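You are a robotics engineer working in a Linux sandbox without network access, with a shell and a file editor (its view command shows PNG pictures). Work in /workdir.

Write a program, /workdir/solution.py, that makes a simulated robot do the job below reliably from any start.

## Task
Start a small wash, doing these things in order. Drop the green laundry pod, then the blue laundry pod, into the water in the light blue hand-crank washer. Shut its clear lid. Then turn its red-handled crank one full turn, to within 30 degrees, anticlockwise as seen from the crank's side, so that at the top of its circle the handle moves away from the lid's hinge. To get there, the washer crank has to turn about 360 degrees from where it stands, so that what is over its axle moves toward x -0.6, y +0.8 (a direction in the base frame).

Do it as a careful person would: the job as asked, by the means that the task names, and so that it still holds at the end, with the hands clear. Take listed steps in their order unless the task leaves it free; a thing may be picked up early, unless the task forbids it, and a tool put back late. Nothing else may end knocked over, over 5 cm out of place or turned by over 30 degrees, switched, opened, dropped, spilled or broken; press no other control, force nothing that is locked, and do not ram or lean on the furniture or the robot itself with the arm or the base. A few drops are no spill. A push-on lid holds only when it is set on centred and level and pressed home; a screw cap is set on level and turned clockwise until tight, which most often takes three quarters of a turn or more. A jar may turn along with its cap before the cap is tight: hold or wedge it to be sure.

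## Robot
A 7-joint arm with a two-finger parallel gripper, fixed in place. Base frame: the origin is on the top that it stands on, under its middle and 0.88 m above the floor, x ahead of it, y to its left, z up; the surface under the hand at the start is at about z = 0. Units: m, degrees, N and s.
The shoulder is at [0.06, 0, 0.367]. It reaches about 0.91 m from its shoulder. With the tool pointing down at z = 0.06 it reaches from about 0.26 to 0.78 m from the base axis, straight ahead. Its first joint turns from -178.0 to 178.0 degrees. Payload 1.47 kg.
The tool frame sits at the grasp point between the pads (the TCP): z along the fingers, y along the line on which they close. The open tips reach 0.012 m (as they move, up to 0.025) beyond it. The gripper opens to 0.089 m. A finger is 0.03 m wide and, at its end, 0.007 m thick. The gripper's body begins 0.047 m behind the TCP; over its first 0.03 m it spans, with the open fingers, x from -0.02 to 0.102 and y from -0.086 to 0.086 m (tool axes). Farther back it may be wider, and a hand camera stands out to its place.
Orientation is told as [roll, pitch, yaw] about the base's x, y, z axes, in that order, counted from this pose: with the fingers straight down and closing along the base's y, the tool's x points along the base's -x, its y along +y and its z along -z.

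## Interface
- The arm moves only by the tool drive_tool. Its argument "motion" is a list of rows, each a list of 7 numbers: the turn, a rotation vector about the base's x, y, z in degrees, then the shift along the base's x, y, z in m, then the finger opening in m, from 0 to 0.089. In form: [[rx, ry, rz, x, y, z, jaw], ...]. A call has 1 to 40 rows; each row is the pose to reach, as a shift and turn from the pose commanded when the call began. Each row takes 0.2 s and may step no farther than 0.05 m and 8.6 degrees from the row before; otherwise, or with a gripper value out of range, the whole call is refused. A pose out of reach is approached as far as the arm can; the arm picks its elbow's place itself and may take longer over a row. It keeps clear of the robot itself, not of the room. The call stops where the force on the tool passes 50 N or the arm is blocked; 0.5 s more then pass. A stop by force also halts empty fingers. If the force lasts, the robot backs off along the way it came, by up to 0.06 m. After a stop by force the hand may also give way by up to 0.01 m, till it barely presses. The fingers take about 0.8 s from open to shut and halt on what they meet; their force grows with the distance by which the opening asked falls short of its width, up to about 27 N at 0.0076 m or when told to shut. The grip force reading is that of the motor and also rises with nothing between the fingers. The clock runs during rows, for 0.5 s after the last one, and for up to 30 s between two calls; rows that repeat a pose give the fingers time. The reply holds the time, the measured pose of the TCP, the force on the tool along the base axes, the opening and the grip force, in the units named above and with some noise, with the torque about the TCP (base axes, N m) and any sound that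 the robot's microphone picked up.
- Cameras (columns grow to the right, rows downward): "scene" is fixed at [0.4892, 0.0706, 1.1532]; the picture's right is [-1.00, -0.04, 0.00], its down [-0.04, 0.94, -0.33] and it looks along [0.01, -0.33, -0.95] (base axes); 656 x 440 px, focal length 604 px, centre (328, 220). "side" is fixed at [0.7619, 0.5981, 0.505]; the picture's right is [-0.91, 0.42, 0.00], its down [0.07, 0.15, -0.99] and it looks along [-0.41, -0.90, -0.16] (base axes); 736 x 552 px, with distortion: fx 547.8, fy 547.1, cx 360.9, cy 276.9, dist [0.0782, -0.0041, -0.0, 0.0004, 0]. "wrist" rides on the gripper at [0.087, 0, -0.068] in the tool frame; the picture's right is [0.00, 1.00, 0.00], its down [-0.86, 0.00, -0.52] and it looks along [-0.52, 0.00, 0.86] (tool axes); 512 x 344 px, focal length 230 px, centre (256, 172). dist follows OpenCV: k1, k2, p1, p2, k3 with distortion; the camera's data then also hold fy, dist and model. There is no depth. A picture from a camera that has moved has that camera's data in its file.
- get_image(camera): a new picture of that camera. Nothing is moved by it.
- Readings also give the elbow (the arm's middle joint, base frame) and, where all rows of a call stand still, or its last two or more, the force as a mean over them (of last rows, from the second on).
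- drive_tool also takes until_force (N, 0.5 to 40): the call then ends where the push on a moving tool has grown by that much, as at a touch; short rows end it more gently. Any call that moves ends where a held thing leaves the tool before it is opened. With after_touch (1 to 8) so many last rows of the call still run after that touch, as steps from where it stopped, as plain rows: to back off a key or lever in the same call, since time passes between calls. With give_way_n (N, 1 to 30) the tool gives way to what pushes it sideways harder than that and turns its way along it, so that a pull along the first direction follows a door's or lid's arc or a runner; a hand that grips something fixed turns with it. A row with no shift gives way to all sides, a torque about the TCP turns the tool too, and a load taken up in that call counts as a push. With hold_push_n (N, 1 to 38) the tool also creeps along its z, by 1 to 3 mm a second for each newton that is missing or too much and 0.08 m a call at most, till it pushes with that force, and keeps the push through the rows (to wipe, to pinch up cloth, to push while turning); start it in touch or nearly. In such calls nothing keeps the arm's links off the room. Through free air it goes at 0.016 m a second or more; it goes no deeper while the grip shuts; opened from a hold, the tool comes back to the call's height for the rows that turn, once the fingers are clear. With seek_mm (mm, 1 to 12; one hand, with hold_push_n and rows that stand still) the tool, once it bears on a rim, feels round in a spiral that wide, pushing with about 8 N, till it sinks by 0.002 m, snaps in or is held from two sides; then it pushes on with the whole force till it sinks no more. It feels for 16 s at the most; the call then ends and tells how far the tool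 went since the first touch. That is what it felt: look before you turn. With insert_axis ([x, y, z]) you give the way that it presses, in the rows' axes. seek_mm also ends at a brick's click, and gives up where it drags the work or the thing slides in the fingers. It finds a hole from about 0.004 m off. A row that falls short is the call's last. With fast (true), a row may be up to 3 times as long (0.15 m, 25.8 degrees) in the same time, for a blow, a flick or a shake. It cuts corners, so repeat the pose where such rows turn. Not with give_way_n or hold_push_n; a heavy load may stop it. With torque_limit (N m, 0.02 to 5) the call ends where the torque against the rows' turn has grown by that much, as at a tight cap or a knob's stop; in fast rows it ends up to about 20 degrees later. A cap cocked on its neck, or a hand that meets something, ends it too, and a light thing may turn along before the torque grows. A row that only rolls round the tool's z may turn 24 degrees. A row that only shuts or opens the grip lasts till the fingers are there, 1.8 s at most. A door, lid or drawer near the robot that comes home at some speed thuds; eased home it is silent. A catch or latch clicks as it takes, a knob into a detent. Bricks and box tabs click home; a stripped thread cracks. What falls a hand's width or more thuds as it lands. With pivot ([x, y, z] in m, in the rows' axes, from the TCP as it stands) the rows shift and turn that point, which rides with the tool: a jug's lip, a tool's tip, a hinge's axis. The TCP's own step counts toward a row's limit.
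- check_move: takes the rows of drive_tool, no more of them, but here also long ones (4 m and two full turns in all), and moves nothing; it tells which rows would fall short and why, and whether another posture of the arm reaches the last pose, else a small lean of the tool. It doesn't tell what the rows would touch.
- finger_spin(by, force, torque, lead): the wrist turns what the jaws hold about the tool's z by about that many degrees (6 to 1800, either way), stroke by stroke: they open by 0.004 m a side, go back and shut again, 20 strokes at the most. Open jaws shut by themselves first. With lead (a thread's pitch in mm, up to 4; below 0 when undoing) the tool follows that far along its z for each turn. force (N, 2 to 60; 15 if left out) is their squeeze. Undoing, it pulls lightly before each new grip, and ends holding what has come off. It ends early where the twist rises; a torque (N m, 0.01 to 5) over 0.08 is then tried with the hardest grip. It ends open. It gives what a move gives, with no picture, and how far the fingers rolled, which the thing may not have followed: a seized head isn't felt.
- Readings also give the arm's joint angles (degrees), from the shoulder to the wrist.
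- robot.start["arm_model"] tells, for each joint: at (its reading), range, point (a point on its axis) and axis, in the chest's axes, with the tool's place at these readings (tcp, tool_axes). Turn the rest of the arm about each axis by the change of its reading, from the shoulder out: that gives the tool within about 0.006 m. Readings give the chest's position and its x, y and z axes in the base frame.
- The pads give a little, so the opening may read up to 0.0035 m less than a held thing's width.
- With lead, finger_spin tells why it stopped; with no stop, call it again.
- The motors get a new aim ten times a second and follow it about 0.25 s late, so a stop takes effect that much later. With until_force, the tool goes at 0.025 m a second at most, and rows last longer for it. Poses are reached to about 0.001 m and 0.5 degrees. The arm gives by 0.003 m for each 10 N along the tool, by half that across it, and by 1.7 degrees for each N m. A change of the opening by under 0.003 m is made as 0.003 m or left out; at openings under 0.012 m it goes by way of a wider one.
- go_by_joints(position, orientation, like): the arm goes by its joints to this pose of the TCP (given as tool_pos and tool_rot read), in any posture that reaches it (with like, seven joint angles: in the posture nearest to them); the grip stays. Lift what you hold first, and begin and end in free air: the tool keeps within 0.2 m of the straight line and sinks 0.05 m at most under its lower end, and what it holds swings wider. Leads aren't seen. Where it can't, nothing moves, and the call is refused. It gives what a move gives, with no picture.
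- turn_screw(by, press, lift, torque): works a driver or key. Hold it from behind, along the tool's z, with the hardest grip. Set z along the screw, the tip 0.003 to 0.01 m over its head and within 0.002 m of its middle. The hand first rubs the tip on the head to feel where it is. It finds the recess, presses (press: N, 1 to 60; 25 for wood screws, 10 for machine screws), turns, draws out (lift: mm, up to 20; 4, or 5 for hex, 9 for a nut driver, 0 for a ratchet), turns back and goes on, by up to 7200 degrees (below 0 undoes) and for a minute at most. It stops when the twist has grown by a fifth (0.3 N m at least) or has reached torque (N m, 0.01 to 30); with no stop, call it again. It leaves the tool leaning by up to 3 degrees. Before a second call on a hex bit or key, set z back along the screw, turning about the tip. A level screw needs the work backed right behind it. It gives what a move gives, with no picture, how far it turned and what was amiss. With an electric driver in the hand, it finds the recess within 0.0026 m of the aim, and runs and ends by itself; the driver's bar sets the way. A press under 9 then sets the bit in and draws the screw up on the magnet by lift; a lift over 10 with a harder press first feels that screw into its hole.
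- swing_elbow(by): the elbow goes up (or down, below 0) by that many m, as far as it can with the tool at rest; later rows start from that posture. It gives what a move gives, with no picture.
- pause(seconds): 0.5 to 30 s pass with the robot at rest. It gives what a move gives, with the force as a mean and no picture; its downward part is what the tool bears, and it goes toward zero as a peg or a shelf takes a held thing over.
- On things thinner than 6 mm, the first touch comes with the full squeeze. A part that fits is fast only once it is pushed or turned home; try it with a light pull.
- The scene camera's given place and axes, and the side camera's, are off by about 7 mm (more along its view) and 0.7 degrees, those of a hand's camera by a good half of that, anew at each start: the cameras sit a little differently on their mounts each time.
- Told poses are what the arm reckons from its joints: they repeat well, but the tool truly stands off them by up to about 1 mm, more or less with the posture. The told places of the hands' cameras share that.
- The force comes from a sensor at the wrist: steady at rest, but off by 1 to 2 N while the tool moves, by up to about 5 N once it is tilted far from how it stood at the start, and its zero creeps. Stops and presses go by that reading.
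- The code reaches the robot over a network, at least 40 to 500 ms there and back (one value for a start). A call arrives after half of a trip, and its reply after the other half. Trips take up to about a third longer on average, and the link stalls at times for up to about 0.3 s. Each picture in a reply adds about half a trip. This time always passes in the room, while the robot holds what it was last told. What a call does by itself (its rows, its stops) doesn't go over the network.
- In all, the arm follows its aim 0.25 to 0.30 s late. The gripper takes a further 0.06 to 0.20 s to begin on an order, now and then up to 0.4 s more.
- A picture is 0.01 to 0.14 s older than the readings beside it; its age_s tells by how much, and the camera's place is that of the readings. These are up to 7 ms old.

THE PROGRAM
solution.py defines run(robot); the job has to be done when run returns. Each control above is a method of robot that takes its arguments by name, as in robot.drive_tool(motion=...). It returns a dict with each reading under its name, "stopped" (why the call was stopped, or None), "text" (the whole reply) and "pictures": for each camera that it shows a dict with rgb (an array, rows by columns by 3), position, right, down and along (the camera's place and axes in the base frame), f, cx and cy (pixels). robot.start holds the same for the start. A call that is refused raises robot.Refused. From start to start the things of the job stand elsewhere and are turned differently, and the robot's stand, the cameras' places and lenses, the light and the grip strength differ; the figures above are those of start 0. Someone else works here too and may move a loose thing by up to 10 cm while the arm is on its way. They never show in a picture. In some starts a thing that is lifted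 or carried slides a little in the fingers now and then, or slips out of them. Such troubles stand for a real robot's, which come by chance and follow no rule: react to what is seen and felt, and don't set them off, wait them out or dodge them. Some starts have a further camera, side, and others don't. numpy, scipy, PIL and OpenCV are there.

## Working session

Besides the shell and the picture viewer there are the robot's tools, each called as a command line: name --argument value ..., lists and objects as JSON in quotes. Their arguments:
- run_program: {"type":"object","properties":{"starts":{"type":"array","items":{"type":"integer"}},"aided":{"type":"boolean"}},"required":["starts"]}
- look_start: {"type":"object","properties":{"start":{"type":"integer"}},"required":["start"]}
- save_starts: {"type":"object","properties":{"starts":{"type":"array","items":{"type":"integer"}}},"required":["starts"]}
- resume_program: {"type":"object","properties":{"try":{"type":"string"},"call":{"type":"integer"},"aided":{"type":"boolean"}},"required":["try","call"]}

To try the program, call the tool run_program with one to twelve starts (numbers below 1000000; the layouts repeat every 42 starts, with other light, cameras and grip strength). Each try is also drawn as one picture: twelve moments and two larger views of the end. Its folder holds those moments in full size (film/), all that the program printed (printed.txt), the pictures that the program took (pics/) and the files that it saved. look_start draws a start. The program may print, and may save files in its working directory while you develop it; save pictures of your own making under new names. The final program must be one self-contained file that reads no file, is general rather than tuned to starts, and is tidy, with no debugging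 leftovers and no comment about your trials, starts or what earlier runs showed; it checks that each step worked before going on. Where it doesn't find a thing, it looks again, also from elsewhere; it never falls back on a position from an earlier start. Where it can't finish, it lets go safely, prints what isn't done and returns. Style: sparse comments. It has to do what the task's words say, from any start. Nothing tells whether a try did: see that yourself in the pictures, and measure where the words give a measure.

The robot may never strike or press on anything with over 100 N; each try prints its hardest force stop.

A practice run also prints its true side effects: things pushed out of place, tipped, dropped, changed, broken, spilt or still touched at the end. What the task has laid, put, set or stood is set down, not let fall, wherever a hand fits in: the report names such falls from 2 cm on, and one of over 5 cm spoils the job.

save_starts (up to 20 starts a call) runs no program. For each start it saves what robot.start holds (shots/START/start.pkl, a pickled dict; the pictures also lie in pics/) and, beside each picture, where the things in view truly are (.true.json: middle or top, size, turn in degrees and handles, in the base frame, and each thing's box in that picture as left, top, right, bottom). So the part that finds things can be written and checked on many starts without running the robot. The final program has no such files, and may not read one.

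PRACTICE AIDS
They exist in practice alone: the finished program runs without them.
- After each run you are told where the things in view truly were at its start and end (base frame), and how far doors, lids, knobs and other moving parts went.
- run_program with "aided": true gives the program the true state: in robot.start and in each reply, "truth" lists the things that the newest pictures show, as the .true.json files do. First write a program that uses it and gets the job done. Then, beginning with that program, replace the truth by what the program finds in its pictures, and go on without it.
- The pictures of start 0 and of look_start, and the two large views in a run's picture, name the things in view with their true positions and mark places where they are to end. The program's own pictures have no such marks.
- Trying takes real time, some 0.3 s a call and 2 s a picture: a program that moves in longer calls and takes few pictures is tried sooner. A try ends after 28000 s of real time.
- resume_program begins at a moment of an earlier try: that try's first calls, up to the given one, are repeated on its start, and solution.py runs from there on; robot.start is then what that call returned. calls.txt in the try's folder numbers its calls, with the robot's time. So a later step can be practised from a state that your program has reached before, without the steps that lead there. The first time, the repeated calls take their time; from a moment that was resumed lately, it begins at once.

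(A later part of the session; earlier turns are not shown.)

```bash
cd /workdir/dev/parts; cat 4_see.py 5_things.py
```

```text
# ---------------------------------------------------------------- pictures

def ramp(value, low, high):
    return np.clip((value - low) / (high - low), 0, 1)


class View:
    """A white-balanced picture and its pinhole camera."""

    def __init__(self, picture, on_hand, q, jaw):
        self.on_hand, self.trust = on_hand, 1.0 if on_hand else 0.25
        self.told_eye = self.eye = np.array(picture['position'], float)
        self.told_axes = self.axes = np.array([picture[name] for name in ('right', 'down', 'along')], float).T
        self.focal = np.array([picture['f'], picture.get('fy') or picture['f']])
        self.centre = np.array([picture['cx'], picture['cy']]) - 0.5
        rgb = np.asarray(picture['rgb'], np.float32) + 2
        if picture.get('dist') is not None:
            lens = np.vstack([np.c_[np.diag(self.focal), self.centre], EZ])
            rgb = cv2.undistort(rgb, lens, np.array(picture['dist'], float)) + 1
        smooth = cv2.blur(rgb, (5, 5))
        self.burnt = smooth.max(2) > 235
        pale = smooth[::3, ::3][~self.burnt[::3, ::3]]
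        pale = pale[pale.min(1) > 0.72 * pale.max(1)]
        if len(pale) > 50:
            pale = pale[pale.sum(1) >= np.percentile(pale.sum(1), 85)]
            rgb /= np.median(pale / pale[:, 1:2], 0)
        self.rgb = rgb / 255
        self.hue, self.saturation, self.value = cv2.split(cv2.cvtColor(self.rgb, cv2.COLOR_RGB2HSV))
        self.open = self.past_robot(q, jaw)

    def remount(self, error):
        """Corrects the wrist camera's told pose by a shift and a turn in its own axes."""
        if self.on_hand:
            self.eye = self.told_eye + self.told_axes @ error[:3]
            self.axes = self.told_axes @ Rotation.from_rotvec(error[3:]).as_matrix()

    def past_robot(self, q, jaw):
        """One where the robot does not hide the room, else zero."""
        free = np.ones(self.hue.shape, np.float32)
        balls = robot_balls(q[None], jaw)[0]
        depths = (balls - self.eye) @ self.axes[:, 2]
        for pixel, depth, radius in zip(self.project(balls), depths, RADIUS):
            if depth > 2.5 * radius and np.abs(pixel).max() < 3000:
                size = self.focal[0] * (radius + (0.002 if self.on_hand else 0.012)) / depth
                cv2.circle(free, tuple(np.round(pixel).astype(int).tolist()), int(size), 0, -1)
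        return free

    def tint(self, hue, spread, saturation):
        """How much each pixel looks like a colour, from 0 to 1."""
        return (ramp(np.abs(wrap(self.hue - hue, 360)), 1.3 * spread, 0.7 * spread)
                * ramp(self.saturation, 0.7 * saturation, 1.3 * saturation) * ramp(self.value, 0.08, 0.16))

    def project(self, points):
        seen = (np.asarray(points) - self.eye) @ self.axes
        return self.centre + self.focal * seen[..., :2] / np.maximum(seen[..., 2:], 1e-3)

    def rays(self, pixels):
        flat = (np.asarray(pixels) - self.centre) / self.focal
        return unit(flat @ self.axes[:, :2].T + self.axes[:, 2])

    def cast(self, pixels, height):
        rays = self.rays(pixels)
        return self.eye + rays * (height - self.eye[2]) / np.minimum(rays[..., 2:], -1e-3)

    def sample(self, image, points):
        return read(image, self.project(points))


def read(image, pixels):
    """Values of an image between its pixels; zero outside."""
    rows = np.clip(pixels, -9, 9999).astype(np.float32).reshape(-1, *pixels.shape[-2:])
    values = cv2.remap(image, rows, None, cv2.INTER_LINEAR)
    return values.reshape(pixels.shape[:-1] + image.shape[2:])


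# ---------------------------------------------------------------- finding the workplace

# Hue, its spread, least saturation, and the box in the workplace's frame that shows that colour.
LANDMARKS = [(14, 7, 0.6, (1.405, 0.39, 0.0), (1.545, 0.455, 0.055)),
             (335, 14, 0.25, (1.032, 0.17, 0.59), (1.152, 0.22, 0.68)),
             (335, 14, 0.25, (0.14, 0.07, 0.0), (0.2, 0.13, 0.19)),
             (52, 10, 0.45, (0.42, 0.09, 0.59), (0.5, 0.22, 0.8))]
COUNTER_COVERS = [((1.39, 0.14, 0), (1.61, 0.36, 0.25)), ((0.548, 0.11, 0), (0.612, 0.173, 0.15))]
SHELF_LEVELS = (0.567, SHELF_TOP, 0.93)
SHIFTS = np.arange(-2.0, 2.0, 0.004)
ROOM_SURE, ROOM_LIKELY = 0.72, 0.6


def votes(low, high, weights):
    """For each of the SHIFTS, the weight of the intervals that hold it."""
    held = high > low
    first, last = (np.bincount(np.searchsorted(SHIFTS, end[held]), weights[held], len(SHIFTS) + 1)
                   for end in (low, high))
    return cv2.GaussianBlur(np.cumsum(first - last)[None, :-1].astype(float), (0, 0), 1.5)[0]


def shifts_that_hit(eyes, rays, low, high):
    """The shifts of a box along x at which each ray meets it."""
    ends = (np.array([low, high])[:, None, 1:] - eyes[:, 1:]) / (rays[:, 1:] + 1e-9)
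    enter, leave = np.maximum(ends.min(0).max(1), 0), ends.max(0).min(1)
    x = eyes[:, 0] + rays[:, 0] * np.array([enter, leave])
    return x.min(0) - high[0], np.where(leave > enter, x.max(0) - low[0], -9)


def counter_likeness(view):
    """The counter is a little greener than walls, floor and shelves, in warm light and in cool."""
    red, green, blue = cv2.split(np.log(cv2.GaussianBlur(view.rgb, (0, 0), 1.2)))
    plain = (green > np.log(0.13)) & (view.saturation < 0.3) & (view.open > 0)
    return green - red + 0.6 * (green - blue), plain


def room_clues(view):
    """Rays of a picture, how much each speaks for the counter, and the landmarks' colours on it."""
    pixels = np.stack(np.meshgrid(*(np.arange(2, size, 4) for size in view.hue.shape[::-1])), -1).reshape(-1, 2)
    pixels = pixels[view.rays(pixels)[:, 2] < -0.25]
    at = pixels[:, 1], pixels[:, 0]
    greenness, plain = (image[at] for image in counter_likeness(view))
    plain &= ~view.burnt[at]
    levels = (250 * ramp(greenness[plain], -0.11, 0.14)).astype(np.uint8)
    divide = min(cv2.threshold(levels, 0, 1, cv2.THRESH_OTSU)[0] / 1000 - 0.11, 0.06)
    weight = plain * np.clip((greenness - divide) / 0.04, -0.7, 1)
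    tints = np.stack([view.tint(*mark[:3])[at] for mark in LANDMARKS], 1)
    return np.tile(view.eye, (len(pixels), 1)), view.rays(pixels), weight * view.trust, tints * view.trust


def fit_counter_edges(views, yaw, wall):
    """Sharpens the wall's direction and distance on the edges of the counter and of the shelf over it."""
    yaws, walls = np.meshgrid(yaw + np.arange(-9, 9, 0.25) * DEG, wall + np.arange(-0.09, 0.09, 0.003))
    score = np.zeros(yaws.shape)
    for view in views:
        greenness, plain = counter_likeness(view)
        image = np.dstack([np.clip(greenness, -0.15, 0.2), plain]).astype(np.float32)
        x = view.cast(view.centre, 0.0) @ turn(EZ, yaw)[:, 0] + np.arange(-0.8, 0.8, 0.025)
        eye = turn(EZ, yaws)[..., 1] @ view.eye
        back = walls
        for z in SHELF_LEVELS:
            if z < view.eye[2] - 0.02:
                back = np.maximum(back, eye + (walls + SHELF_DEPTH - 0.003 - eye) * view.eye[2] / (view.eye[2] - z))
        for y, inward in ((walls + COUNTER_DEPTH, -0.012), (back, 0.016)):
            inner, outer = (view.sample(image, stack(x, y[..., None] + side, 0) @ turn(EZ, -yaws))
                            for side in (inward, -inward))
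            step = np.clip(inner[..., 0] - outer[..., 0], -0.06, 0.06) * (inner[..., 1] * outer[..., 1] > 0.9)
            score += view.trust * step.sum(-1)
    best = np.argmax(cv2.GaussianBlur(score, (0, 0), 1.5))
    return yaws.flat[best], walls.flat[best]


def fit_room(views):
    """Fits the counter, the shelves and the things by the wall. Gives how well it fits, and the frame."""
    eyes, rays, weight, tints = (np.concatenate(column) for column in zip(*map(room_clues, views)))
    counter, *shelves = (np.where(eyes[:, 2:] > z, eyes + rays * (z - eyes[:, 2:]) / rays[:, 2:], np.nan)
                         for z in (0.0, *SHELF_LEVELS))
    depths = [SHELF_DEPTH - 0.003 - slack * np.sign(weight) for slack in (0.015, 0.015, 0.03)]

    def in_sight(yaw):
        """For each ray, the places of the wall between which it would show the counter."""
        outward = turn(EZ, yaw)[:, 1]
        hidden = np.fmin.reduce([counter @ outward] + [hit @ outward - depth for hit, depth in zip(shelves, depths)])
        return counter @ outward - COUNTER_DEPTH, hidden

    def best_shift(score, span):
        best = np.argmax(np.where((SHIFTS < 0) & (SHIFTS > -span), score, -np.inf))
        return score[best], SHIFTS[best]

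    def along(yaw, wall):
        rot = turn(EZ, yaw)
        front, hidden = in_sight(yaw)
        on_counter = (front < wall) & (wall < hidden)
        local = eyes @ rot - wall * EY, rays @ rot
        x = counter @ rot[:, 0]
        score = votes(x - COUNTER_LENGTH, x, weight * on_counter)
        for box in COUNTER_COVERS:
            score -= 0.5 * votes(*shifts_that_hit(*local, *box), weight * on_counter)
        for tint, (*_, low, high) in zip(tints.T, LANDMARKS):
            shown = ~on_counter if low[2] > 0 else on_counter
            score += votes(*shifts_that_hit(*local, low, high), 5 * tint * shown - 2 * np.maximum(weight, 0))
        score, shift = best_shift(score, COUNTER_LENGTH)
        return score / max(weight[weight > 0].sum(), 1), Placement(*rot[:2, :2] @ [shift, wall], yaw)

    strips = sorted(((*best_shift(votes(*in_sight(yaw), weight), COUNTER_DEPTH), yaw)
                     for yaw in np.arange(0, 360, 2) * DEG), reverse=True)
    tried = []
    for _, wall, yaw in strips:
        if len(tried) < 5 and all(abs(wrap(yaw - other)) > 9 * DEG for other, _ in tried):
            tried.append((yaw, wall))
    return max((along(*fit_counter_edges(views, *strip)) for strip in tried), key=lambda fit: fit[0])


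def find_room(views):
    """Falls back on the fixed camera, as a hand close over a shelf shows little of the counter."""
    score, room = fit_room(views)
    if score < ROOM_SURE:
        fixed_score, fixed_room = fit_room([view for view in views if not view.on_hand])
        if fixed_score - 0.15 > score:
            return fixed_score - 0.15, fixed_room
    return score, room


# ---------------------------------------------------------------- finding the washer and the pods

PLATE_TOP = 0.012
PLATE_CORNERS = np.array([(0.123, 0.0995), (-0.124, 0.0995), (-0.124, -0.0995), (0.123, -0.0995)])
MOUNT_DOUBT = np.array([0.004, 0.004, 0.006] + [0.4 * DEG] * 3)
POD_TINTS = {'green': (125, 28, 0.3), 'blue': (226, 17, 0.36)}
FILM_HEIGHT = 0.0085
CIRCLE, HANDLE_MIDDLE = np.arange(360) * DEG, np.linspace(0.165, 0.205, 5)


def washer_features(view):
    """Pictures in which the rim, the handle and the foot plate are high."""
    red, green, blue = cv2.split(np.log(view.rgb + 0.03))
    return (np.clip(0.5 * (blue + green) - red, 0, 0.45), 0.5 * np.clip(red - np.maximum(green, blue), 0, 1.2),
            0.5 * np.minimum(red, blue))


def redness(view, rows):
    return view.sample(cv2.GaussianBlur(view.tint(358, 9, 0.45), (0, 0), 2), rows).mean(1)


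def reddest(red):
    """The angle round the circle at which the handle shows, or None."""
    return CIRCLE[np.argmax(np.convolve(np.tile(red, 3), np.ones(5), 'same')[360:720])] if red.max() > 0.25 else None


def find_washer(views, room, crank=0.0):
    """A rough place from the rim's ring and the red handle; None if either is not seen."""
    cell = 0.004
    grid = room.to_base(stack(*np.meshgrid(np.arange(-0.1, COUNTER_LENGTH, cell),
                                           np.arange(-0.1, COUNTER_DEPTH + 0.15, cell)), RIM_TOP))
    radius = cell * np.hypot(*np.mgrid[-33:34, -33:34])
    rim, inside = (np.exp(-0.5 * ((radius - middle) / 0.004) ** 2) for middle in (RIM_INSIDE + 0.004, 0.096))
    ring = rim / rim.sum() - inside / inside.sum()
    scores = [cv2.filter2D(view.sample(np.minimum(washer_features(view)[0], 0.3) * view.open, grid), -1, ring)
              for view in views]
    total = sum(cv2.dilate(score, np.ones((3, 3) if view.on_hand else (9, 9))) for score, view in zip(scores, views))
    best = grid.reshape(-1, 3)[np.argmax(cv2.GaussianBlur(total, (0, 0), 1))]
    nearby = np.linalg.norm(grid - best, axis=2) < 0.045
    peaks = [(score[nearby].max(), grid[nearby][np.argmax(score[nearby])]) for score in scores]
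    seen = [(view, strength, centre - RIM_TOP * EZ) for view, (strength, centre) in zip(views, peaks) if strength > 0.045]
    if not seen:
        return None
    handle = handle_point(HANDLE_MIDDLE, crank) @ turn(EZ, -CIRCLE)
    yaw = reddest(sum(redness(view, handle + centre) for view, _, centre in seen))
    centre = np.average([centre for *_, centre in seen], 0, [strength * view.trust for view, strength, _ in seen])
    return None if yaw is None else Placement(centre[0], centre[1], yaw)


def find_crank(view, washer, expected):
    """The crank's rough angle, which may lag far behind what is expected."""
    angle = reddest(redness(view, washer.to_base(handle_point(HANDLE_MIDDLE, CIRCLE[:, None]))))
    return expected if angle is None else expected - 90 * DEG + wrap(angle - expected + 90 * DEG)


def washer_outlines(eye, crank):
    """Points on the washer's edges as seen from an eye, the way to each edge's high side, and its feature."""
    around = np.linspace(0, 2 * np.pi, 72, endpoint=False)
    outward = stack(np.cos(around), np.sin(around), 0)
    axis = handle_point(np.linspace(HANDLE_FROM + 0.012, HANDLE_TO - 0.008, 9), crank)
    flank = unit(np.cross(axis - eye, EX))
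    corners = np.c_[PLATE_CORNERS, [PLATE_TOP] * 4]
    sides = [(np.linspace(a, b, 16)[1:-1], unit(np.cross(EZ, b - a))) for a, b in zip(corners, np.roll(corners, -1, 0))]
    points = [RIM_INSIDE * outward + RIM_TOP * EZ, axis + HANDLE_RADIUS * flank, axis - HANDLE_RADIUS * flank]
    ways = [outward, -flank, flank]
    for side, inward in sides:
        shows_its_face = (side[0] - eye) @ inward > 0
        points.append(side - PLATE_TOP * EZ * shows_its_face)
        ways.append(np.tile(inward, (len(side), 1)))
    kinds = np.repeat([0, 1, 1, 2, 2, 2, 2], [len(part) for part in points])
    points = np.concatenate(points)
    sight = points[:, None] + (eye - points)[:, None] * np.linspace(0, 1, 60)[:, None]
    hidden = distance_to_solids(sight, WASHER_BOXES[1:2], [(0.0, 0.0, RIM_RADIUS, RIM_TOP)]).min(1) < 0.004
    return points, np.concatenate(ways), kinds, ~hidden | (kinds == 0)


def match_edges(view, features, washer, crank, reach):
    """Looks across each expected edge for the real one, up to `reach` metres away."""
    points, ways, kinds, in_sight = washer_outlines(washer.to_local(view.eye), crank)
    at = view.project(washer.to_base(points))
    along = view.project(washer.to_base(points + 1e-3 * np.where(kinds[:, None] == 1, EX, np.cross(EZ, ways)))) - at
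    normal = unit(along[:, ::-1] * [1, -1])
    normal *= np.sign(((view.project(washer.to_base(points + 1e-3 * ways)) - at) * normal).sum(1, keepdims=True))
    span = max(2.5, reach * view.focal[0] / np.linalg.norm(washer.to_base(RIM_TOP * EZ) - view.eye))
    offsets = np.arange(-span - 1.5, span + 1.6, 0.25)
    line = at[:, None] + normal[:, None] * offsets[:, None]
    profile = np.choose(kinds[:, None], [read(image, line) for image in features])
    step = (profile[:, 12:] - profile[:, :-12]) * (read(view.open, line).min(1, keepdims=True) > 0.9)
    offsets = offsets[6:-6]
    near_top = np.maximum(step - 0.7 * step.max(1, keepdims=True), 0)
    near_top *= np.abs(offsets - offsets[step.argmax(1), None]) < 2.5
    shift = near_top @ offsets / (near_top.sum(1) + 1e-9)
    in_sight &= read(view.open, at[None])[0] > 0.9
    return {'found': at + normal * shift[:, None], 'normal': normal, 'kinds': kinds, 'in_sight': in_sight,
            'weight': in_sight * ramp(step.max(1), 0.04, 0.15) * np.array([1.0, 1.3, 0.6])[kinds]}


class WasherFit:
    """The washer's place, its crank's angle and the wrist camera's mounting error, fitted to edges."""

    def __init__(self, views, washer, crank, mount, mount_doubt, reach):
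        features = [washer_features(view) for view in views]
        first = np.r_[washer.origin[:2], washer.yaw, crank, mount]
        doubt = np.r_[0.05, 0.05, 0.5, 12 * DEG, mount_doubt]

        def misses(x):
            washer = Placement(*x[:3])
            for view, match in zip(views, matches):
                view.remount(x[4:])
                points = washer.to_base(washer_outlines(match['eye'], x[3])[0])
                yield ((view.project(points) - match['found']) * match['normal']).sum(1)

        def residuals(scaled):
            weighted = [np.arcsinh(miss / 0.7) * match['weight'] * 0.4
                        for miss, match in zip(misses(first + scaled * doubt), matches)]
            return np.concatenate(weighted + [scaled])

        scaled = np.zeros(10)
        for span in (reach, 0.6 * reach, 0.006, 0.004):
            x = first + scaled * doubt
            matches = []
            for view, images in zip(views, features):
                view.remount(x[4:])
                matches.append(match_edges(view, images, Placement(*x[:3]), x[3], span))
                matches[-1]['eye'] = Placement(*x[:3]).to_local(view.eye)
            scaled = least_squares(residuals, scaled, max_nfev=12).x
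        x = first + scaled * doubt
        self.washer, self.crank, self.mount = Placement(*x[:3]), x[3], x[4:]
        good = np.concatenate([(np.abs(miss) < 1.5) & (match['weight'] > 0.2) for miss, match in zip(misses(x), matches)])
        kinds, in_sight = (np.concatenate([match[key] for match in matches]) for key in ('kinds', 'in_sight'))
        self.matched = np.bincount(kinds, good)
        self.share = self.matched / np.maximum(np.bincount(kinds, in_sight), 1)
        rim, handle, plate = self.matched
        self.sound = (self.share[0] > 0.55 and self.share[1] > 0.65 and rim > 25
                      and handle > (5, 19)[len(views) > 1] and handle + 0.3 * plate > 7)


def pod_tint(view, colour):
    """How much each pixel looks like a pod's gel, which is nearly black in shade."""
    hue, saturation, value = cv2.split(cv2.cvtColor(cv2.GaussianBlur(view.rgb, (0, 0), 0.6), cv2.COLOR_RGB2HSV))
    middle, spread, least = POD_TINTS[colour]
    return (ramp(np.abs(wrap(hue - middle, 360)), 1.3 * spread, 0.7 * spread)
            * ramp(saturation, 0.7 * least, 1.3 * least) * ramp(saturation * value, 0.02, 0.04))


def find_pods(view, colour, room, fallen):
    """Places on the counter that show a pod of a colour, the likeliest first. A fallen one may stand on edge."""
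    cell = 0.002
    grid = room.to_base(stack(*np.meshgrid(np.arange(-0.05, COUNTER_LENGTH, cell),
                                           np.arange(-0.05, COUNTER_DEPTH + 0.08, cell)), FILM_HEIGHT))
    radius = cell * np.hypot(*np.mgrid[-17:18, -17:18])
    body, around = (radius > 0.007) & (radius < 0.017), (radius > 0.027) & (radius < 0.034)
    tint = pod_tint(view, colour)
    score = cv2.filter2D(view.sample(tint, grid), -1, body / body.sum() - 1.5 * around / around.sum())
    score = cv2.GaussianBlur(score, (0, 0), 1)
    peaks = np.argwhere((score > 0.22) & (score == cv2.dilate(score, np.ones((21, 21)))))
    pods = []
    for place in (grid[row, column] for row, column in peaks):
        sight = room.to_local(np.linspace(place, view.eye, 200))
        if over_counter(room, place, 0.03) and distance_to_solids(sight, ROOM_BOXES).min() > -0.01:
            pod = fit_pod(view, tint, place)
            if fallen and pod.likeness < 0.88:
                pod = max(pod, fit_pod_on_edge(view, tint, place), key=lambda pod: pod.likeness)
            pods.append(pod)
    return sorted((pod for pod in pods if pod.likeness > 0.35), key=lambda pod: -pod.likeness)


def fit_pod(view, tint, middle):
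    """Fits the coloured square and the pale film round it, part of which the square's dome may hide."""
    pale = np.log(view.rgb.min(2) + 0.05)
    along = np.linspace(-1, 1, 9)
    sight = middle - view.eye
    overhang = (POD_HEIGHT - FILM_HEIGHT) * sight / max(-sight[2], 0.02)
    middle, yaw = middle - 0.3 * overhang * [1, 1, 0], 0.0
    for reach, swing in ((0.005, 45 * DEG), (0.0012, 9 * DEG)):
        x, y, yaws = np.meshgrid(*[np.linspace(-reach, reach, 7)] * 2, yaw + np.linspace(-swing, swing, 19))
        centres = (middle + stack(x, y, 0)).reshape(-1, 1, 3)
        sides = turn(EZ, -yaws.reshape(-1, 1) - np.arange(4) * np.pi / 2)
        hidden = np.maximum(sides[..., :1, :] @ overhang - 0.004, 0)

        def ring(image, out, length):
            points = stack(out + hidden, length * along, 0) @ sides
            return view.sample(image, centres + points.reshape(len(centres), -1, 3))

        film = ring(pale, 0.0205, 0.02)
        inner = np.clip(film - ring(pale, 0.015, 0.013), -0.8, 0.8).mean(1)
        outer = np.clip(film - ring(pale, 0.0255, 0.02), -0.3, 0.3).mean(1)
        colour = ring(tint, 0.0135, 0.013).mean(1) - ring(tint, 0.023, 0.02).mean(1)
        best = np.argmax(0.5 * inner + 2 * outer + 0.5 * colour)
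        middle, yaw = centres[best, 0], yaws.flat[best]
    return Pod(middle, yaw, False, colour[best] * (0.3 + 0.7 * ramp(outer[best], 0.0, 0.1)),
               ring(view.open, 0.019, 0.019)[best].min() > 0.5)


def fit_pod_on_edge(view, tint, middle):
    """Fits the outline of an upright lens to the coloured patch."""
    radii, around = np.array([0.0185, 0.009, 0.0185]), np.linspace(0, 2 * np.pi, 24, endpoint=False)[:, None]
    sight = middle - view.eye
    middle, yaw = middle + sight * (POD_ON_EDGE / 2 - middle[2]) / min(sight[2], -0.02), 0.0
    for reach, swing in ((0.008, 90 * DEG), (0.002, 18 * DEG)):
        x, y, yaws = np.meshgrid(*[np.linspace(-reach, reach, 7)] * 2, yaw + np.linspace(-swing, swing, 19))
        centres, rots = (middle + stack(x, y, 0)).reshape(-1, 1, 3), turn(EZ, -yaws.ravel())
        facing = unit(apply(rots, sight) / radii)[:, None]
        across = unit(np.cross(facing, [1, 0.01, 0]))
        outline = (across * np.cos(around) + np.cross(facing, across) * np.sin(around)) * radii @ rots
        inner, rim, outer = (view.sample(tint, centres + size * outline).mean(1) for size in (0.6, 0.85, 1.3))
        score = (inner + rim) / 2 - outer
        best = np.argmax(score)
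        middle, yaw = centres[best, 0], yaws.flat[best]
    return Pod(middle, yaw, True, score[best], view.sample(view.open, middle + 1.2 * outline[best, None]).min() > 0.5)


def over_counter(room, points, slack):
    x, y, _ = np.moveaxis(room.to_local(points), -1, 0)
    return (x > -slack) & (x < COUNTER_LENGTH) & (y > 0) & (y < COUNTER_DEPTH + slack)
```

run_program --starts '[1045,1044,1027,1020,1024,1043,1008,1029]'

```text
start 1045: the program ran to its end; ended at 475 s after 202 calls; force stops 0; side effects: none; picture: runs/055_start1045/film.png
truly, at the start (base frame, m): laundry pod middle [0.039, -0.154, 0.009], turned 176.0 degrees; hand-crank washer middle [0.663, 0.007, 0.109], turned -157.0 degrees; laundry pod middle [0.22, -0.002, 0.009], turned 24.0 degrees; hand-crank washer lid middle [0.698, -0.065, 0.333], turned to 74.7 degrees (shut 0.0, open 100.0); washer crank middle [0.512, -0.047, 0.201], turned to -0.0 degrees (shut 0.0, open 360.0); dryer sheet box middle [0.672, -0.305, 0.635], turned -179.0 degrees; colour sheet box middle [0.672, -0.37, 0.635], turned -178.0 degrees; floor cleaner bottle middle [0.04, -0.309, 0.709], turned 172.0 degrees; floor cleaner bottle middle [0.041, -0.382, 0.709], turned 175.0 degrees; bulb box middle [0.381, -0.32, 0.995], turned -173.0 degrees; colour sheet box middle [0.672, -0.436, 0.635], turned 178.0 degrees; bulb box middle [0.467, -0.321, 0.995], turned -171.0 degrees
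truly, at the end (base frame, m): laundry pod middle [0.736, 0.024, 0.103], turned 87.0 degrees; hand-crank washer middle [0.663, 0.007, 0.109], turned -157.0 degrees; laundry pod middle [0.598, 0.046, 0.103], turned -94.0 degrees; hand-crank washer lid middle [0.662, 0.018, 0.218], turned to -0.0 degrees (shut 0.0, open 100.0); washer crank middle [0.513, -0.05, 0.201], turned to 357.2 degrees (shut 0.0, open 360.0); dryer sheet box middle [0.672, -0.305, 0.635], turned -179.0 degrees; salt block middle [0.814, -0.313, 0.62], turned -177.0 degrees; colour sheet box middle [0.672, -0.37, 0.635], turned -178.0 degrees
truly, parts that move: hand-crank washer lid turns from 0 (shut) to 100 (open) degrees: 74.7 at the start, -0 to 74.7 on the way, -0 at the end; washer crank turns from 0 (shut) to 360 (open) degrees: -0 at the start, -0 to 357.2 on the way, 357.2 at the end; detergent dispenser pump slides from 0 (shut) to 14 (open) mm: -0 at the start, -0 to -0 on the way, -0 at the end; top centre laundry drawer slides from 0 (shut) to 420 (open) mm: 0 at the start, 0 to 0 on the way, 0 at the end; right laundry drawer slides from 0 (shut) to 420 (open) mm: 0 at the start, 0 to 0 on the way, 0 at the end; spin dryer power switch turns from 0 (shut) to 12 (open) degrees: -0 at the start, -0 to -0 on the way, -0 at the end
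Done: drop in the green pod
The blue pod slipped from the fingers.
The blue pod slipped from the fingers.
Done: drop in the blue pod
Done: shut the lid
Done: turn the crank

start 1044: the program ran to its end; ended at 550 s after 248 calls; force stops 0; side effects: none; picture: runs/055_start1044/film.png
truly, at the start (base frame, m): laundry pod middle [-0.025, -0.145, 0.009], turned 20.0 degrees; hand-crank washer middle [0.557, -0.051, 0.109], turned -94.0 degrees; laundry pod middle [0.266, -0.096, 0.009], turned -167.0 degrees; hand-crank washer lid middle [0.638, -0.054, 0.333], turned to 74.7 degrees (shut 0.0, open 100.0); washer crank middle [0.538, -0.211, 0.201], turned to -0.0 degrees (shut 0.0, open 360.0); floor cleaner bottle middle [0.09, -0.309, 0.709], turned 172.0 degrees; floor cleaner bottle middle [0.091, -0.382, 0.709], turned 175.0 degrees; drain cleaner bottle middle [-0.004, -0.309, 0.699], turned 179.0 degrees
truly, at the end (base frame, m): laundry pod middle [0.49, -0.099, 0.102], turned 121.0 degrees; hand-crank washer middle [0.557, -0.051, 0.109], turned -94.0 degrees; laundry pod middle [0.526, 0.017, 0.103], turned -35.0 degrees; hand-crank washer lid middle [0.547, -0.048, 0.218], turned to -0.0 degrees (shut 0.0, open 100.0); washer crank middle [0.538, -0.211, 0.201], turned to 359.9 degrees (shut 0.0, open 360.0); dryer sheet box middle [0.722, -0.305, 0.635], turned -179.0 degrees; colour sheet box middle [0.722, -0.37, 0.635], turned -178.0 degrees; detergent dispenser pump middle [0.21, -0.342, 0.22], slid to -0.0 (shut 0.0, open 0.014)
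truly, parts that move: hand-crank washer lid turns from 0 (shut) to 100 (open) degrees: 74.7 at the start, -0 to 74.7 on the way, -0 at the end; washer crank turns from 0 (shut) to 360 (open) degrees: -0 at the start, -0 to 359.9 on the way, 359.9 at the end; detergent dispenser pump slides from 0 (shut) to 14 (open) mm: -0 at the start, -0 to -0 on the way, -0 at the end; top centre laundry drawer slides from 0 (shut) to 420 (open) mm: 0 at the start, 0 to 0 on the way, 0 at the end; spin dryer power switch turns from 0 (shut) to 12 (open) degrees: -0 at the start, -0 to -0 on the way, -0 at the end; spin dryer lid turns from 0 (shut) to 100 (open) degrees: -0 at the start, -0 to -0 on the way, -0 at the end; spin dryer drum turns from 0 (shut) to 360 (open) degrees: -0 at the start, -0 to -0 on the way, -0 at the end
Done: drop in the green pod
Done: drop in the blue pod
Done: shut the lid
Done: turn the crank

start 1027: the program ran to its end; ended at 363 s after 177 calls; force stops 0; side effects: none; picture: runs/055_start1027/film.png
truly, at the start (base frame, m): laundry pod middle [0.184, 0.01, 0.009], turned -151.0 degrees; hand-crank washer middle [0.55, -0.076, 0.109], turned 48.0 degrees; laundry pod middle [0.057, -0.149, 0.009], turned 73.0 degrees; hand-crank washer lid middle [0.488, -0.024, 0.333], turned to 74.7 degrees (shut 0.0, open 100.0); washer crank middle [0.663, 0.038, 0.201], turned to -0.0 degrees (shut 0.0, open 360.0)
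truly, at the end (base frame, m): laundry pod middle [0.6, -0.057, 0.103], turned -120.0 degrees; hand-crank washer middle [0.55, -0.076, 0.109], turned 48.0 degrees; laundry pod middle [0.516, -0.151, 0.103], turned 66.0 degrees; hand-crank washer lid middle [0.556, -0.084, 0.218], turned to -0.0 degrees (shut 0.0, open 100.0); washer crank middle [0.663, 0.038, 0.201], turned to 359.0 degrees (shut 0.0, open 360.0); dryer sheet box middle [0.722, -0.305, 0.635], turned -179.0 degrees; colour sheet box middle [0.722, -0.37, 0.635], turned -178.0 degrees
truly, parts that move: hand-crank washer lid turns from 0 (shut) to 100 (open) degrees: 74.7 at the start, -0 to 74.7 on the way, -0 at the end; washer crank turns from 0 (shut) to 360 (open) degrees: -0 at the start, -0.2 to 359 on the way, 359 at the end; detergent dispenser pump slides from 0 (shut) to 14 (open) mm: -0 at the start, -0 to -0 on the way, -0 at the end; right laundry drawer slides from 0 (shut) to 420 (open) mm: 0 at the start, 0 to 0 on the way, 0 at the end; spin dryer power switch turns from 0 (shut) to 12 (open) degrees: -0 at the start, -0 to -0 on the way, -0 at the end
Done: drop in the green pod
Done: drop in the blue pod
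Done: shut the lid
Done: turn the crank

start 1020: the program ran to its end; ended at 597 s after 266 calls; force stops 0; side effects: none; picture: runs/055_start1020/film.png
truly, at the start (base frame, m): laundry pod middle [0.247, 0.026, 0.009], turned -173.0 degrees; hand-crank washer middle [0.606, -0.193, 0.109], turned -6.0 degrees; laundry pod middle [0.267, -0.095, 0.009], turned 30.0 degrees; hand-crank washer lid middle [0.612, -0.113, 0.333], turned to 74.7 degrees (shut 0.0, open 100.0); washer crank middle [0.765, -0.218, 0.201], turned to -0.0 degrees (shut 0.0, open 360.0); floor cleaner bottle middle [0.04, -0.309, 0.709], turned 172.0 degrees; floor cleaner bottle middle [0.041, -0.382, 0.709], turned 175.0 degrees; drain cleaner bottle middle [-0.054, -0.309, 0.699], turned 179.0 degrees; drain cleaner bottle cap middle [-0.054, -0.309, 0.802], turned 179.0 degrees; drain cleaner bottle cap middle [-0.054, -0.38, 0.802], turned -178.0 degrees; dryer sheet box middle [0.672, -0.305, 0.635], turned -179.0 degrees; detergent dispenser pump middle [0.16, -0.342, 0.22], slid to -0.0 (shut 0.0, open 0.014); colour sheet box middle [0.672, -0.37, 0.635], turned -178.0 degrees; toilet cleaner bottle middle [-0.146, -0.312, 0.692], turned 171.0 degrees
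truly, at the end (base frame, m): laundry pod middle [0.658, -0.23, 0.103], turned -103.0 degrees; hand-crank washer middle [0.606, -0.193, 0.109], turned -6.0 degrees; laundry pod middle [0.589, -0.247, 0.103], turned -85.0 degrees; hand-crank washer lid middle [0.603, -0.203, 0.218], turned to -0.0 degrees (shut 0.0, open 100.0); washer crank middle [0.765, -0.218, 0.201], turned to 359.0 degrees (shut 0.0, open 360.0); dryer sheet box middle [0.672, -0.305, 0.635], turned -179.0 degrees; salt block middle [0.814, -0.313, 0.62], turned -177.0 degrees; colour sheet box middle [0.672, -0.37, 0.635], turned -178.0 degrees; dryer sheet box middle [0.809, -0.389, 0.635], turned -176.0 degrees; washing soda box middle [0.952, -0.298, 0.655], turned 177.0 degrees; spin dryer lid middle [1.06, -0.239, 0.281], turned to -0.0 degrees (shut 0.0, open 100.0)
truly, parts that move: hand-crank washer lid turns from 0 (shut) to 100 (open) degrees: 74.7 at the start, -0 to 74.7 on the way, -0 at the end; washer crank turns from 0 (shut) to 360 (open) degrees: -0 at the start, -0.1 to 359 on the way, 359 at the end; detergent dispenser pump slides from 0 (shut) to 14 (open) mm: -0 at the start, -0 to -0 on the way, -0 at the end; top centre laundry drawer slides from 0 (shut) to 420 (open) mm: 0 at the start, 0 to 0 on the way, 0 at the end; right laundry drawer slides from 0 (shut) to 420 (open) mm: 0 at the start, 0 to 0 on the way, 0 at the end; spin dryer lid turns from 0 (shut) to 100 (open) degrees: -0 at the start, -0 to -0 on the way, -0 at the end; spin dryer power switch turns from 0 (shut) to 12 (open) degrees: -0 at the start, -0 to -0 on the way, -0 at the end; spin dryer drum turns from 0 (shut) to 360 (open) degrees: -0 at the start, -0 to -0 on the way, -0 at the end
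The green pod slipped from the fingers.
Done: drop in the green pod
Done: drop in the blue pod
Done: shut the lid
Done: turn the crank

start 1024: the program ran to its end; ended at 526 s after 217 calls; force stops 0; side effects: none; picture: runs/055_start1024/film.png
truly, at the start (base frame, m): laundry pod middle [0.369, 0.08, 0.009], turned -110.0 degrees; hand-crank washer middle [0.637, -0.128, 0.109], turned 8.0 degrees; laundry pod middle [0.284, 0.015, 0.009], turned 68.0 degrees; hand-crank washer lid middle [0.624, -0.049, 0.333], turned to 74.7 degrees (shut 0.0, open 100.0); washer crank middle [0.798, -0.116, 0.201], turned to -0.0 degrees (shut 0.0, open 360.0); floor cleaner bottle middle [0.09, -0.309, 0.709], turned 172.0 degrees; floor cleaner bottle middle [0.091, -0.382, 0.709], turned 175.0 degrees; drain cleaner bottle middle [-0.004, -0.309, 0.699], turned 179.0 degrees; toilet cleaner bottle middle [-0.096, -0.312, 0.692], turned 171.0 degrees; toilet cleaner bottle cap middle [-0.096, -0.312, 0.787], turned 171.0 degrees; detergent dispenser pump middle [0.21, -0.342, 0.22], slid to -0.0 (shut 0.0, open 0.014); limescale remover bottle middle [-0.188, -0.311, 0.704], turned 178.0 degrees
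truly, at the end (base frame, m): laundry pod middle [0.616, -0.186, 0.102], turned -161.0 degrees; hand-crank washer middle [0.637, -0.128, 0.109], turned 8.0 degrees; laundry pod middle [0.648, -0.152, 0.103], turned -73.0 degrees; hand-crank washer lid middle [0.636, -0.139, 0.218], turned to -0.0 degrees (shut 0.0, open 100.0); washer crank middle [0.797, -0.113, 0.201], turned to 357.1 degrees (shut 0.0, open 360.0); dryer sheet box middle [0.722, -0.305, 0.635], turned -179.0 degrees; salt block middle [0.864, -0.313, 0.62], turned -177.0 degrees; colour sheet box middle [0.722, -0.37, 0.635], turned -178.0 degrees; colour sheet box middle [0.722, -0.436, 0.635], turned 178.0 degrees
truly, parts that move: hand-crank washer lid turns from 0 (shut) to 100 (open) degrees: 74.7 at the start, -0 to 74.7 on the way, -0 at the end; washer crank turns from 0 (shut) to 360 (open) degrees: -0 at the start, -0 to 357.1 on the way, 357.1 at the end; detergent dispenser pump slides from 0 (shut) to 14 (open) mm: -0 at the start, -0 to -0 on the way, -0 at the end; top centre laundry drawer slides from 0 (shut) to 420 (open) mm: 0 at the start, 0 to 0 on the way, 0 at the end; right laundry drawer slides from 0 (shut) to 420 (open) mm: 0 at the start, 0 to 0 on the way, 0 at the end; spin dryer lid turns from 0 (shut) to 100 (open) degrees: -0 at the start, -0 to -0 on the way, -0 at the end; spin dryer power switch turns from 0 (shut) to 12 (open) degrees: -0 at the start, -0 to -0 on the way, -0 at the end; spin dryer drum turns from 0 (shut) to 360 (open) degrees: -0 at the start, -0 to -0 on the way, -0 at the end
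Done: drop in the green pod
Done: drop in the blue pod
Done: shut the lid
Done: turn the crank

start 1043: the program ran to its end; ended at 730 s after 256 calls; force stops 0; side effects: none; picture: runs/055_start1043/film.png
truly, at the start (base frame, m): laundry pod middle [0.427, -0.163, 0.009], turned -86.0 degrees; hand-crank washer middle [0.652, -0.042, 0.109], turned 3.0 degrees; laundry pod middle [0.218, -0.214, 0.009], turned 38.0 degrees; hand-crank washer lid middle [0.645, 0.039, 0.333], turned to 74.7 degrees (shut 0.0, open 100.0); washer crank middle [0.813, -0.042, 0.201], turned to -0.0 degrees (shut 0.0, open 360.0); dryer sheet box middle [0.622, -0.305, 0.635], turned -179.0 degrees; colour sheet box middle [0.622, -0.37, 0.635], turned -178.0 degrees; colour sheet box middle [0.622, -0.436, 0.635], turned 178.0 degrees; salt block middle [0.764, -0.313, 0.62], turned -177.0 degrees; dryer sheet box middle [0.759, -0.389, 0.635], turned -176.0 degrees
truly, at the end (base frame, m): laundry pod middle [0.714, -0.08, 0.103], turned 179.0 degrees; hand-crank washer middle [0.652, -0.042, 0.109], turned 3.0 degrees; laundry pod middle [0.639, -0.023, 0.102], turned -175.0 degrees; hand-crank washer lid middle [0.65, -0.052, 0.218], turned to -0.0 degrees (shut 0.0, open 100.0); washer crank middle [0.813, -0.039, 0.201], turned to 356.5 degrees (shut 0.0, open 360.0); salt block middle [0.764, -0.313, 0.62], turned -177.0 degrees; spin dryer power switch middle [0.96, -0.069, 0.076], turned to -0.0 degrees (shut 0.0, open 12.0); dryer sheet box middle [0.622, -0.305, 0.635], turned -179.0 degrees; spin dryer lid middle [1.01, -0.239, 0.281], turned to -0.0 degrees (shut 0.0, open 100.0)
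truly, parts that move: hand-crank washer lid turns from 0 (shut) to 100 (open) degrees: 74.7 at the start, -0 to 74.7 on the way, -0 at the end; washer crank turns from 0 (shut) to 360 (open) degrees: -0 at the start, -0.3 to 356.5 on the way, 356.5 at the end; spin dryer lid turns from 0 (shut) to 100 (open) degrees: -0 at the start, -0 to -0 on the way, -0 at the end; spin dryer power switch turns from 0 (shut) to 12 (open) degrees: -0 at the start, -0 to -0 on the way, -0 at the end; top centre laundry drawer slides from 0 (shut) to 420 (open) mm: 0 at the start, 0 to 0 on the way, 0 at the end; detergent dispenser pump slides from 0 (shut) to 14 (open) mm: -0 at the start, -0 to -0 on the way, -0 at the end; middle centre laundry drawer slides from 0 (shut) to 420 (open) mm: 0 at the start, 0 to 0 on the way, 0 at the end; spin dryer drum turns from 0 (shut) to 360 (open) degrees: -0 at the start, -0 to -0 on the way, -0 at the end
Done: drop in the green pod
Done: drop in the blue pod
Done: shut the lid
Done: turn the crank

start 1008: the program ran to its end; ended at 609 s after 249 calls; force stops 0; side effects: none; picture: runs/055_start1008/film.png
truly, at the start (base frame, m): laundry pod middle [0.336, -0.144, 0.009], turned 90.0 degrees; hand-crank washer middle [0.557, -0.168, 0.109], turned -144.0 degrees; laundry pod middle [0.231, -0.2, 0.009], turned 54.0 degrees; hand-crank washer lid middle [0.606, -0.231, 0.333], turned to 74.7 degrees (shut 0.0, open 100.0); washer crank middle [0.422, -0.256, 0.201], turned to -0.0 degrees (shut 0.0, open 360.0); floor cleaner bottle middle [0.09, -0.309, 0.709], turned 172.0 degrees
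truly, at the end (base frame, m): laundry pod middle [0.569, -0.23, 0.103], turned 160.0 degrees; hand-crank washer middle [0.556, -0.168, 0.109], turned -144.0 degrees; laundry pod middle [0.531, -0.182, 0.103], turned 6.0 degrees; hand-crank washer lid middle [0.552, -0.158, 0.218], turned to -0.0 degrees (shut 0.0, open 100.0); washer crank middle [0.421, -0.255, 0.201], turned to 360.4 degrees (shut 0.0, open 360.0); dryer sheet box middle [0.722, -0.305, 0.635], turned -179.0 degrees; detergent dispenser pump middle [0.21, -0.342, 0.22], slid to -0.0 (shut 0.0, open 0.014); colour sheet box middle [0.722, -0.37, 0.635], turned -178.0 degrees
truly, parts that move: hand-crank washer lid turns from 0 (shut) to 100 (open) degrees: 74.7 at the start, -0 to 74.7 on the way, -0 at the end; washer crank turns from 0 (shut) to 360 (open) degrees: -0 at the start, -0 to 360.4 on the way, 360.4 at the end; detergent dispenser pump slides from 0 (shut) to 14 (open) mm: -0 at the start, -0 to -0 on the way, -0 at the end; right laundry drawer slides from 0 (shut) to 420 (open) mm: 0 at the start, 0 to 0 on the way, 0 at the end
Done: drop in the green pod
Done: drop in the blue pod
Done: shut the lid
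Done: turn the crank

start 1029: the program ran to its end; ended at 1087 s after 522 calls; force stops 0; side effects: none; picture: runs/055_start1029/film.png
truly, at the start (base frame, m): laundry pod middle [-0.023, -0.164, 0.009], turned 41.0 degrees; hand-crank washer middle [0.202, 0.408, 0.109], turned -55.0 degrees; laundry pod middle [0.195, 0.066, 0.009], turned 139.0 degrees; hand-crank washer lid middle [0.267, 0.456, 0.333], turned to 74.7 degrees (shut 0.0, open 100.0); washer crank middle [0.286, 0.271, 0.201], turned to -0.0 degrees (shut 0.0, open 360.0); dryer sheet box middle [0.305, 0.523, 0.635], turned -89.0 degrees; colour sheet box middle [0.37, 0.522, 0.635], turned -88.0 degrees; colour sheet box middle [0.436, 0.522, 0.635], turned -92.0 degrees; bulb box middle [0.32, 0.231, 0.995], turned -83.0 degrees; bulb box middle [0.321, 0.317, 0.995], turned -81.0 degrees; floor cleaner bottle middle [0.309, -0.11, 0.709], turned -98.0 degrees; toilet roll middle [0.343, 0.426, 0.989], turned -89.0 degrees; bulb box middle [0.404, 0.317, 0.995], turned -80.0 degrees; floor cleaner bottle middle [0.382, -0.108, 0.709], turned -95.0 degrees; floor cleaner bottle cap middle [0.309, -0.11, 0.822], turned -98.0 degrees; salt block middle [0.313, 0.664, 0.62], turned -87.0 degrees
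truly, at the end (base frame, m): laundry pod middle [0.142, 0.43, 0.103], turned -76.0 degrees; hand-crank washer middle [0.2, 0.407, 0.109], turned -57.0 degrees; laundry pod middle [0.237, 0.373, 0.103], turned -15.0 degrees; hand-crank washer lid middle [0.19, 0.404, 0.218], turned to -0.0 degrees (shut 0.0, open 100.0); washer crank middle [0.281, 0.268, 0.201], turned to 360.6 degrees (shut 0.0, open 360.0); dryer sheet box middle [0.305, 0.523, 0.635], turned -89.0 degrees; colour sheet box middle [0.37, 0.522, 0.635], turned -88.0 degrees; colour sheet box middle [0.436, 0.522, 0.635], turned -92.0 degrees; salt block middle [0.313, 0.664, 0.62], turned -87.0 degrees; detergent dispenser pump middle [0.342, 0.01, 0.22], slid to -0.0 (shut 0.0, open 0.014); dryer sheet box middle [0.388, 0.659, 0.635], turned -86.0 degrees
truly, parts that move: hand-crank washer lid turns from 0 (shut) to 100 (open) degrees: 74.7 at the start, -0 to 74.7 on the way, -0 at the end; washer crank turns from 0 (shut) to 360 (open) degrees: -0 at the start, -0 to 360.6 on the way, 360.6 at the end; detergent dispenser pump slides from 0 (shut) to 14 (open) mm: -0 at the start, -0 to -0 on the way, -0 at the end; top centre laundry drawer slides from 0 (shut) to 420 (open) mm: 0 at the start, 0 to 0 on the way, 0 at the end; spin dryer power switch turns from 0 (shut) to 12 (open) degrees: -0 at the start, -0 to -0 on the way, -0 at the end; spin dryer lid turns from 0 (shut) to 100 (open) degrees: -0 at the start, -0 to -0 on the way, -0 at the end; spin dryer drum turns from 0 (shut) to 360 (open) degrees: -0 at the start, -0 to -0 on the way, -0 at the end; right laundry drawer slides from 0 (shut) to 420 (open) mm: 0 at the start, 0 to 0 on the way, 0 at the end
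Done: drop in the green pod
Done: drop in the blue pod
Done: shut the lid
Done: turn the crank
```

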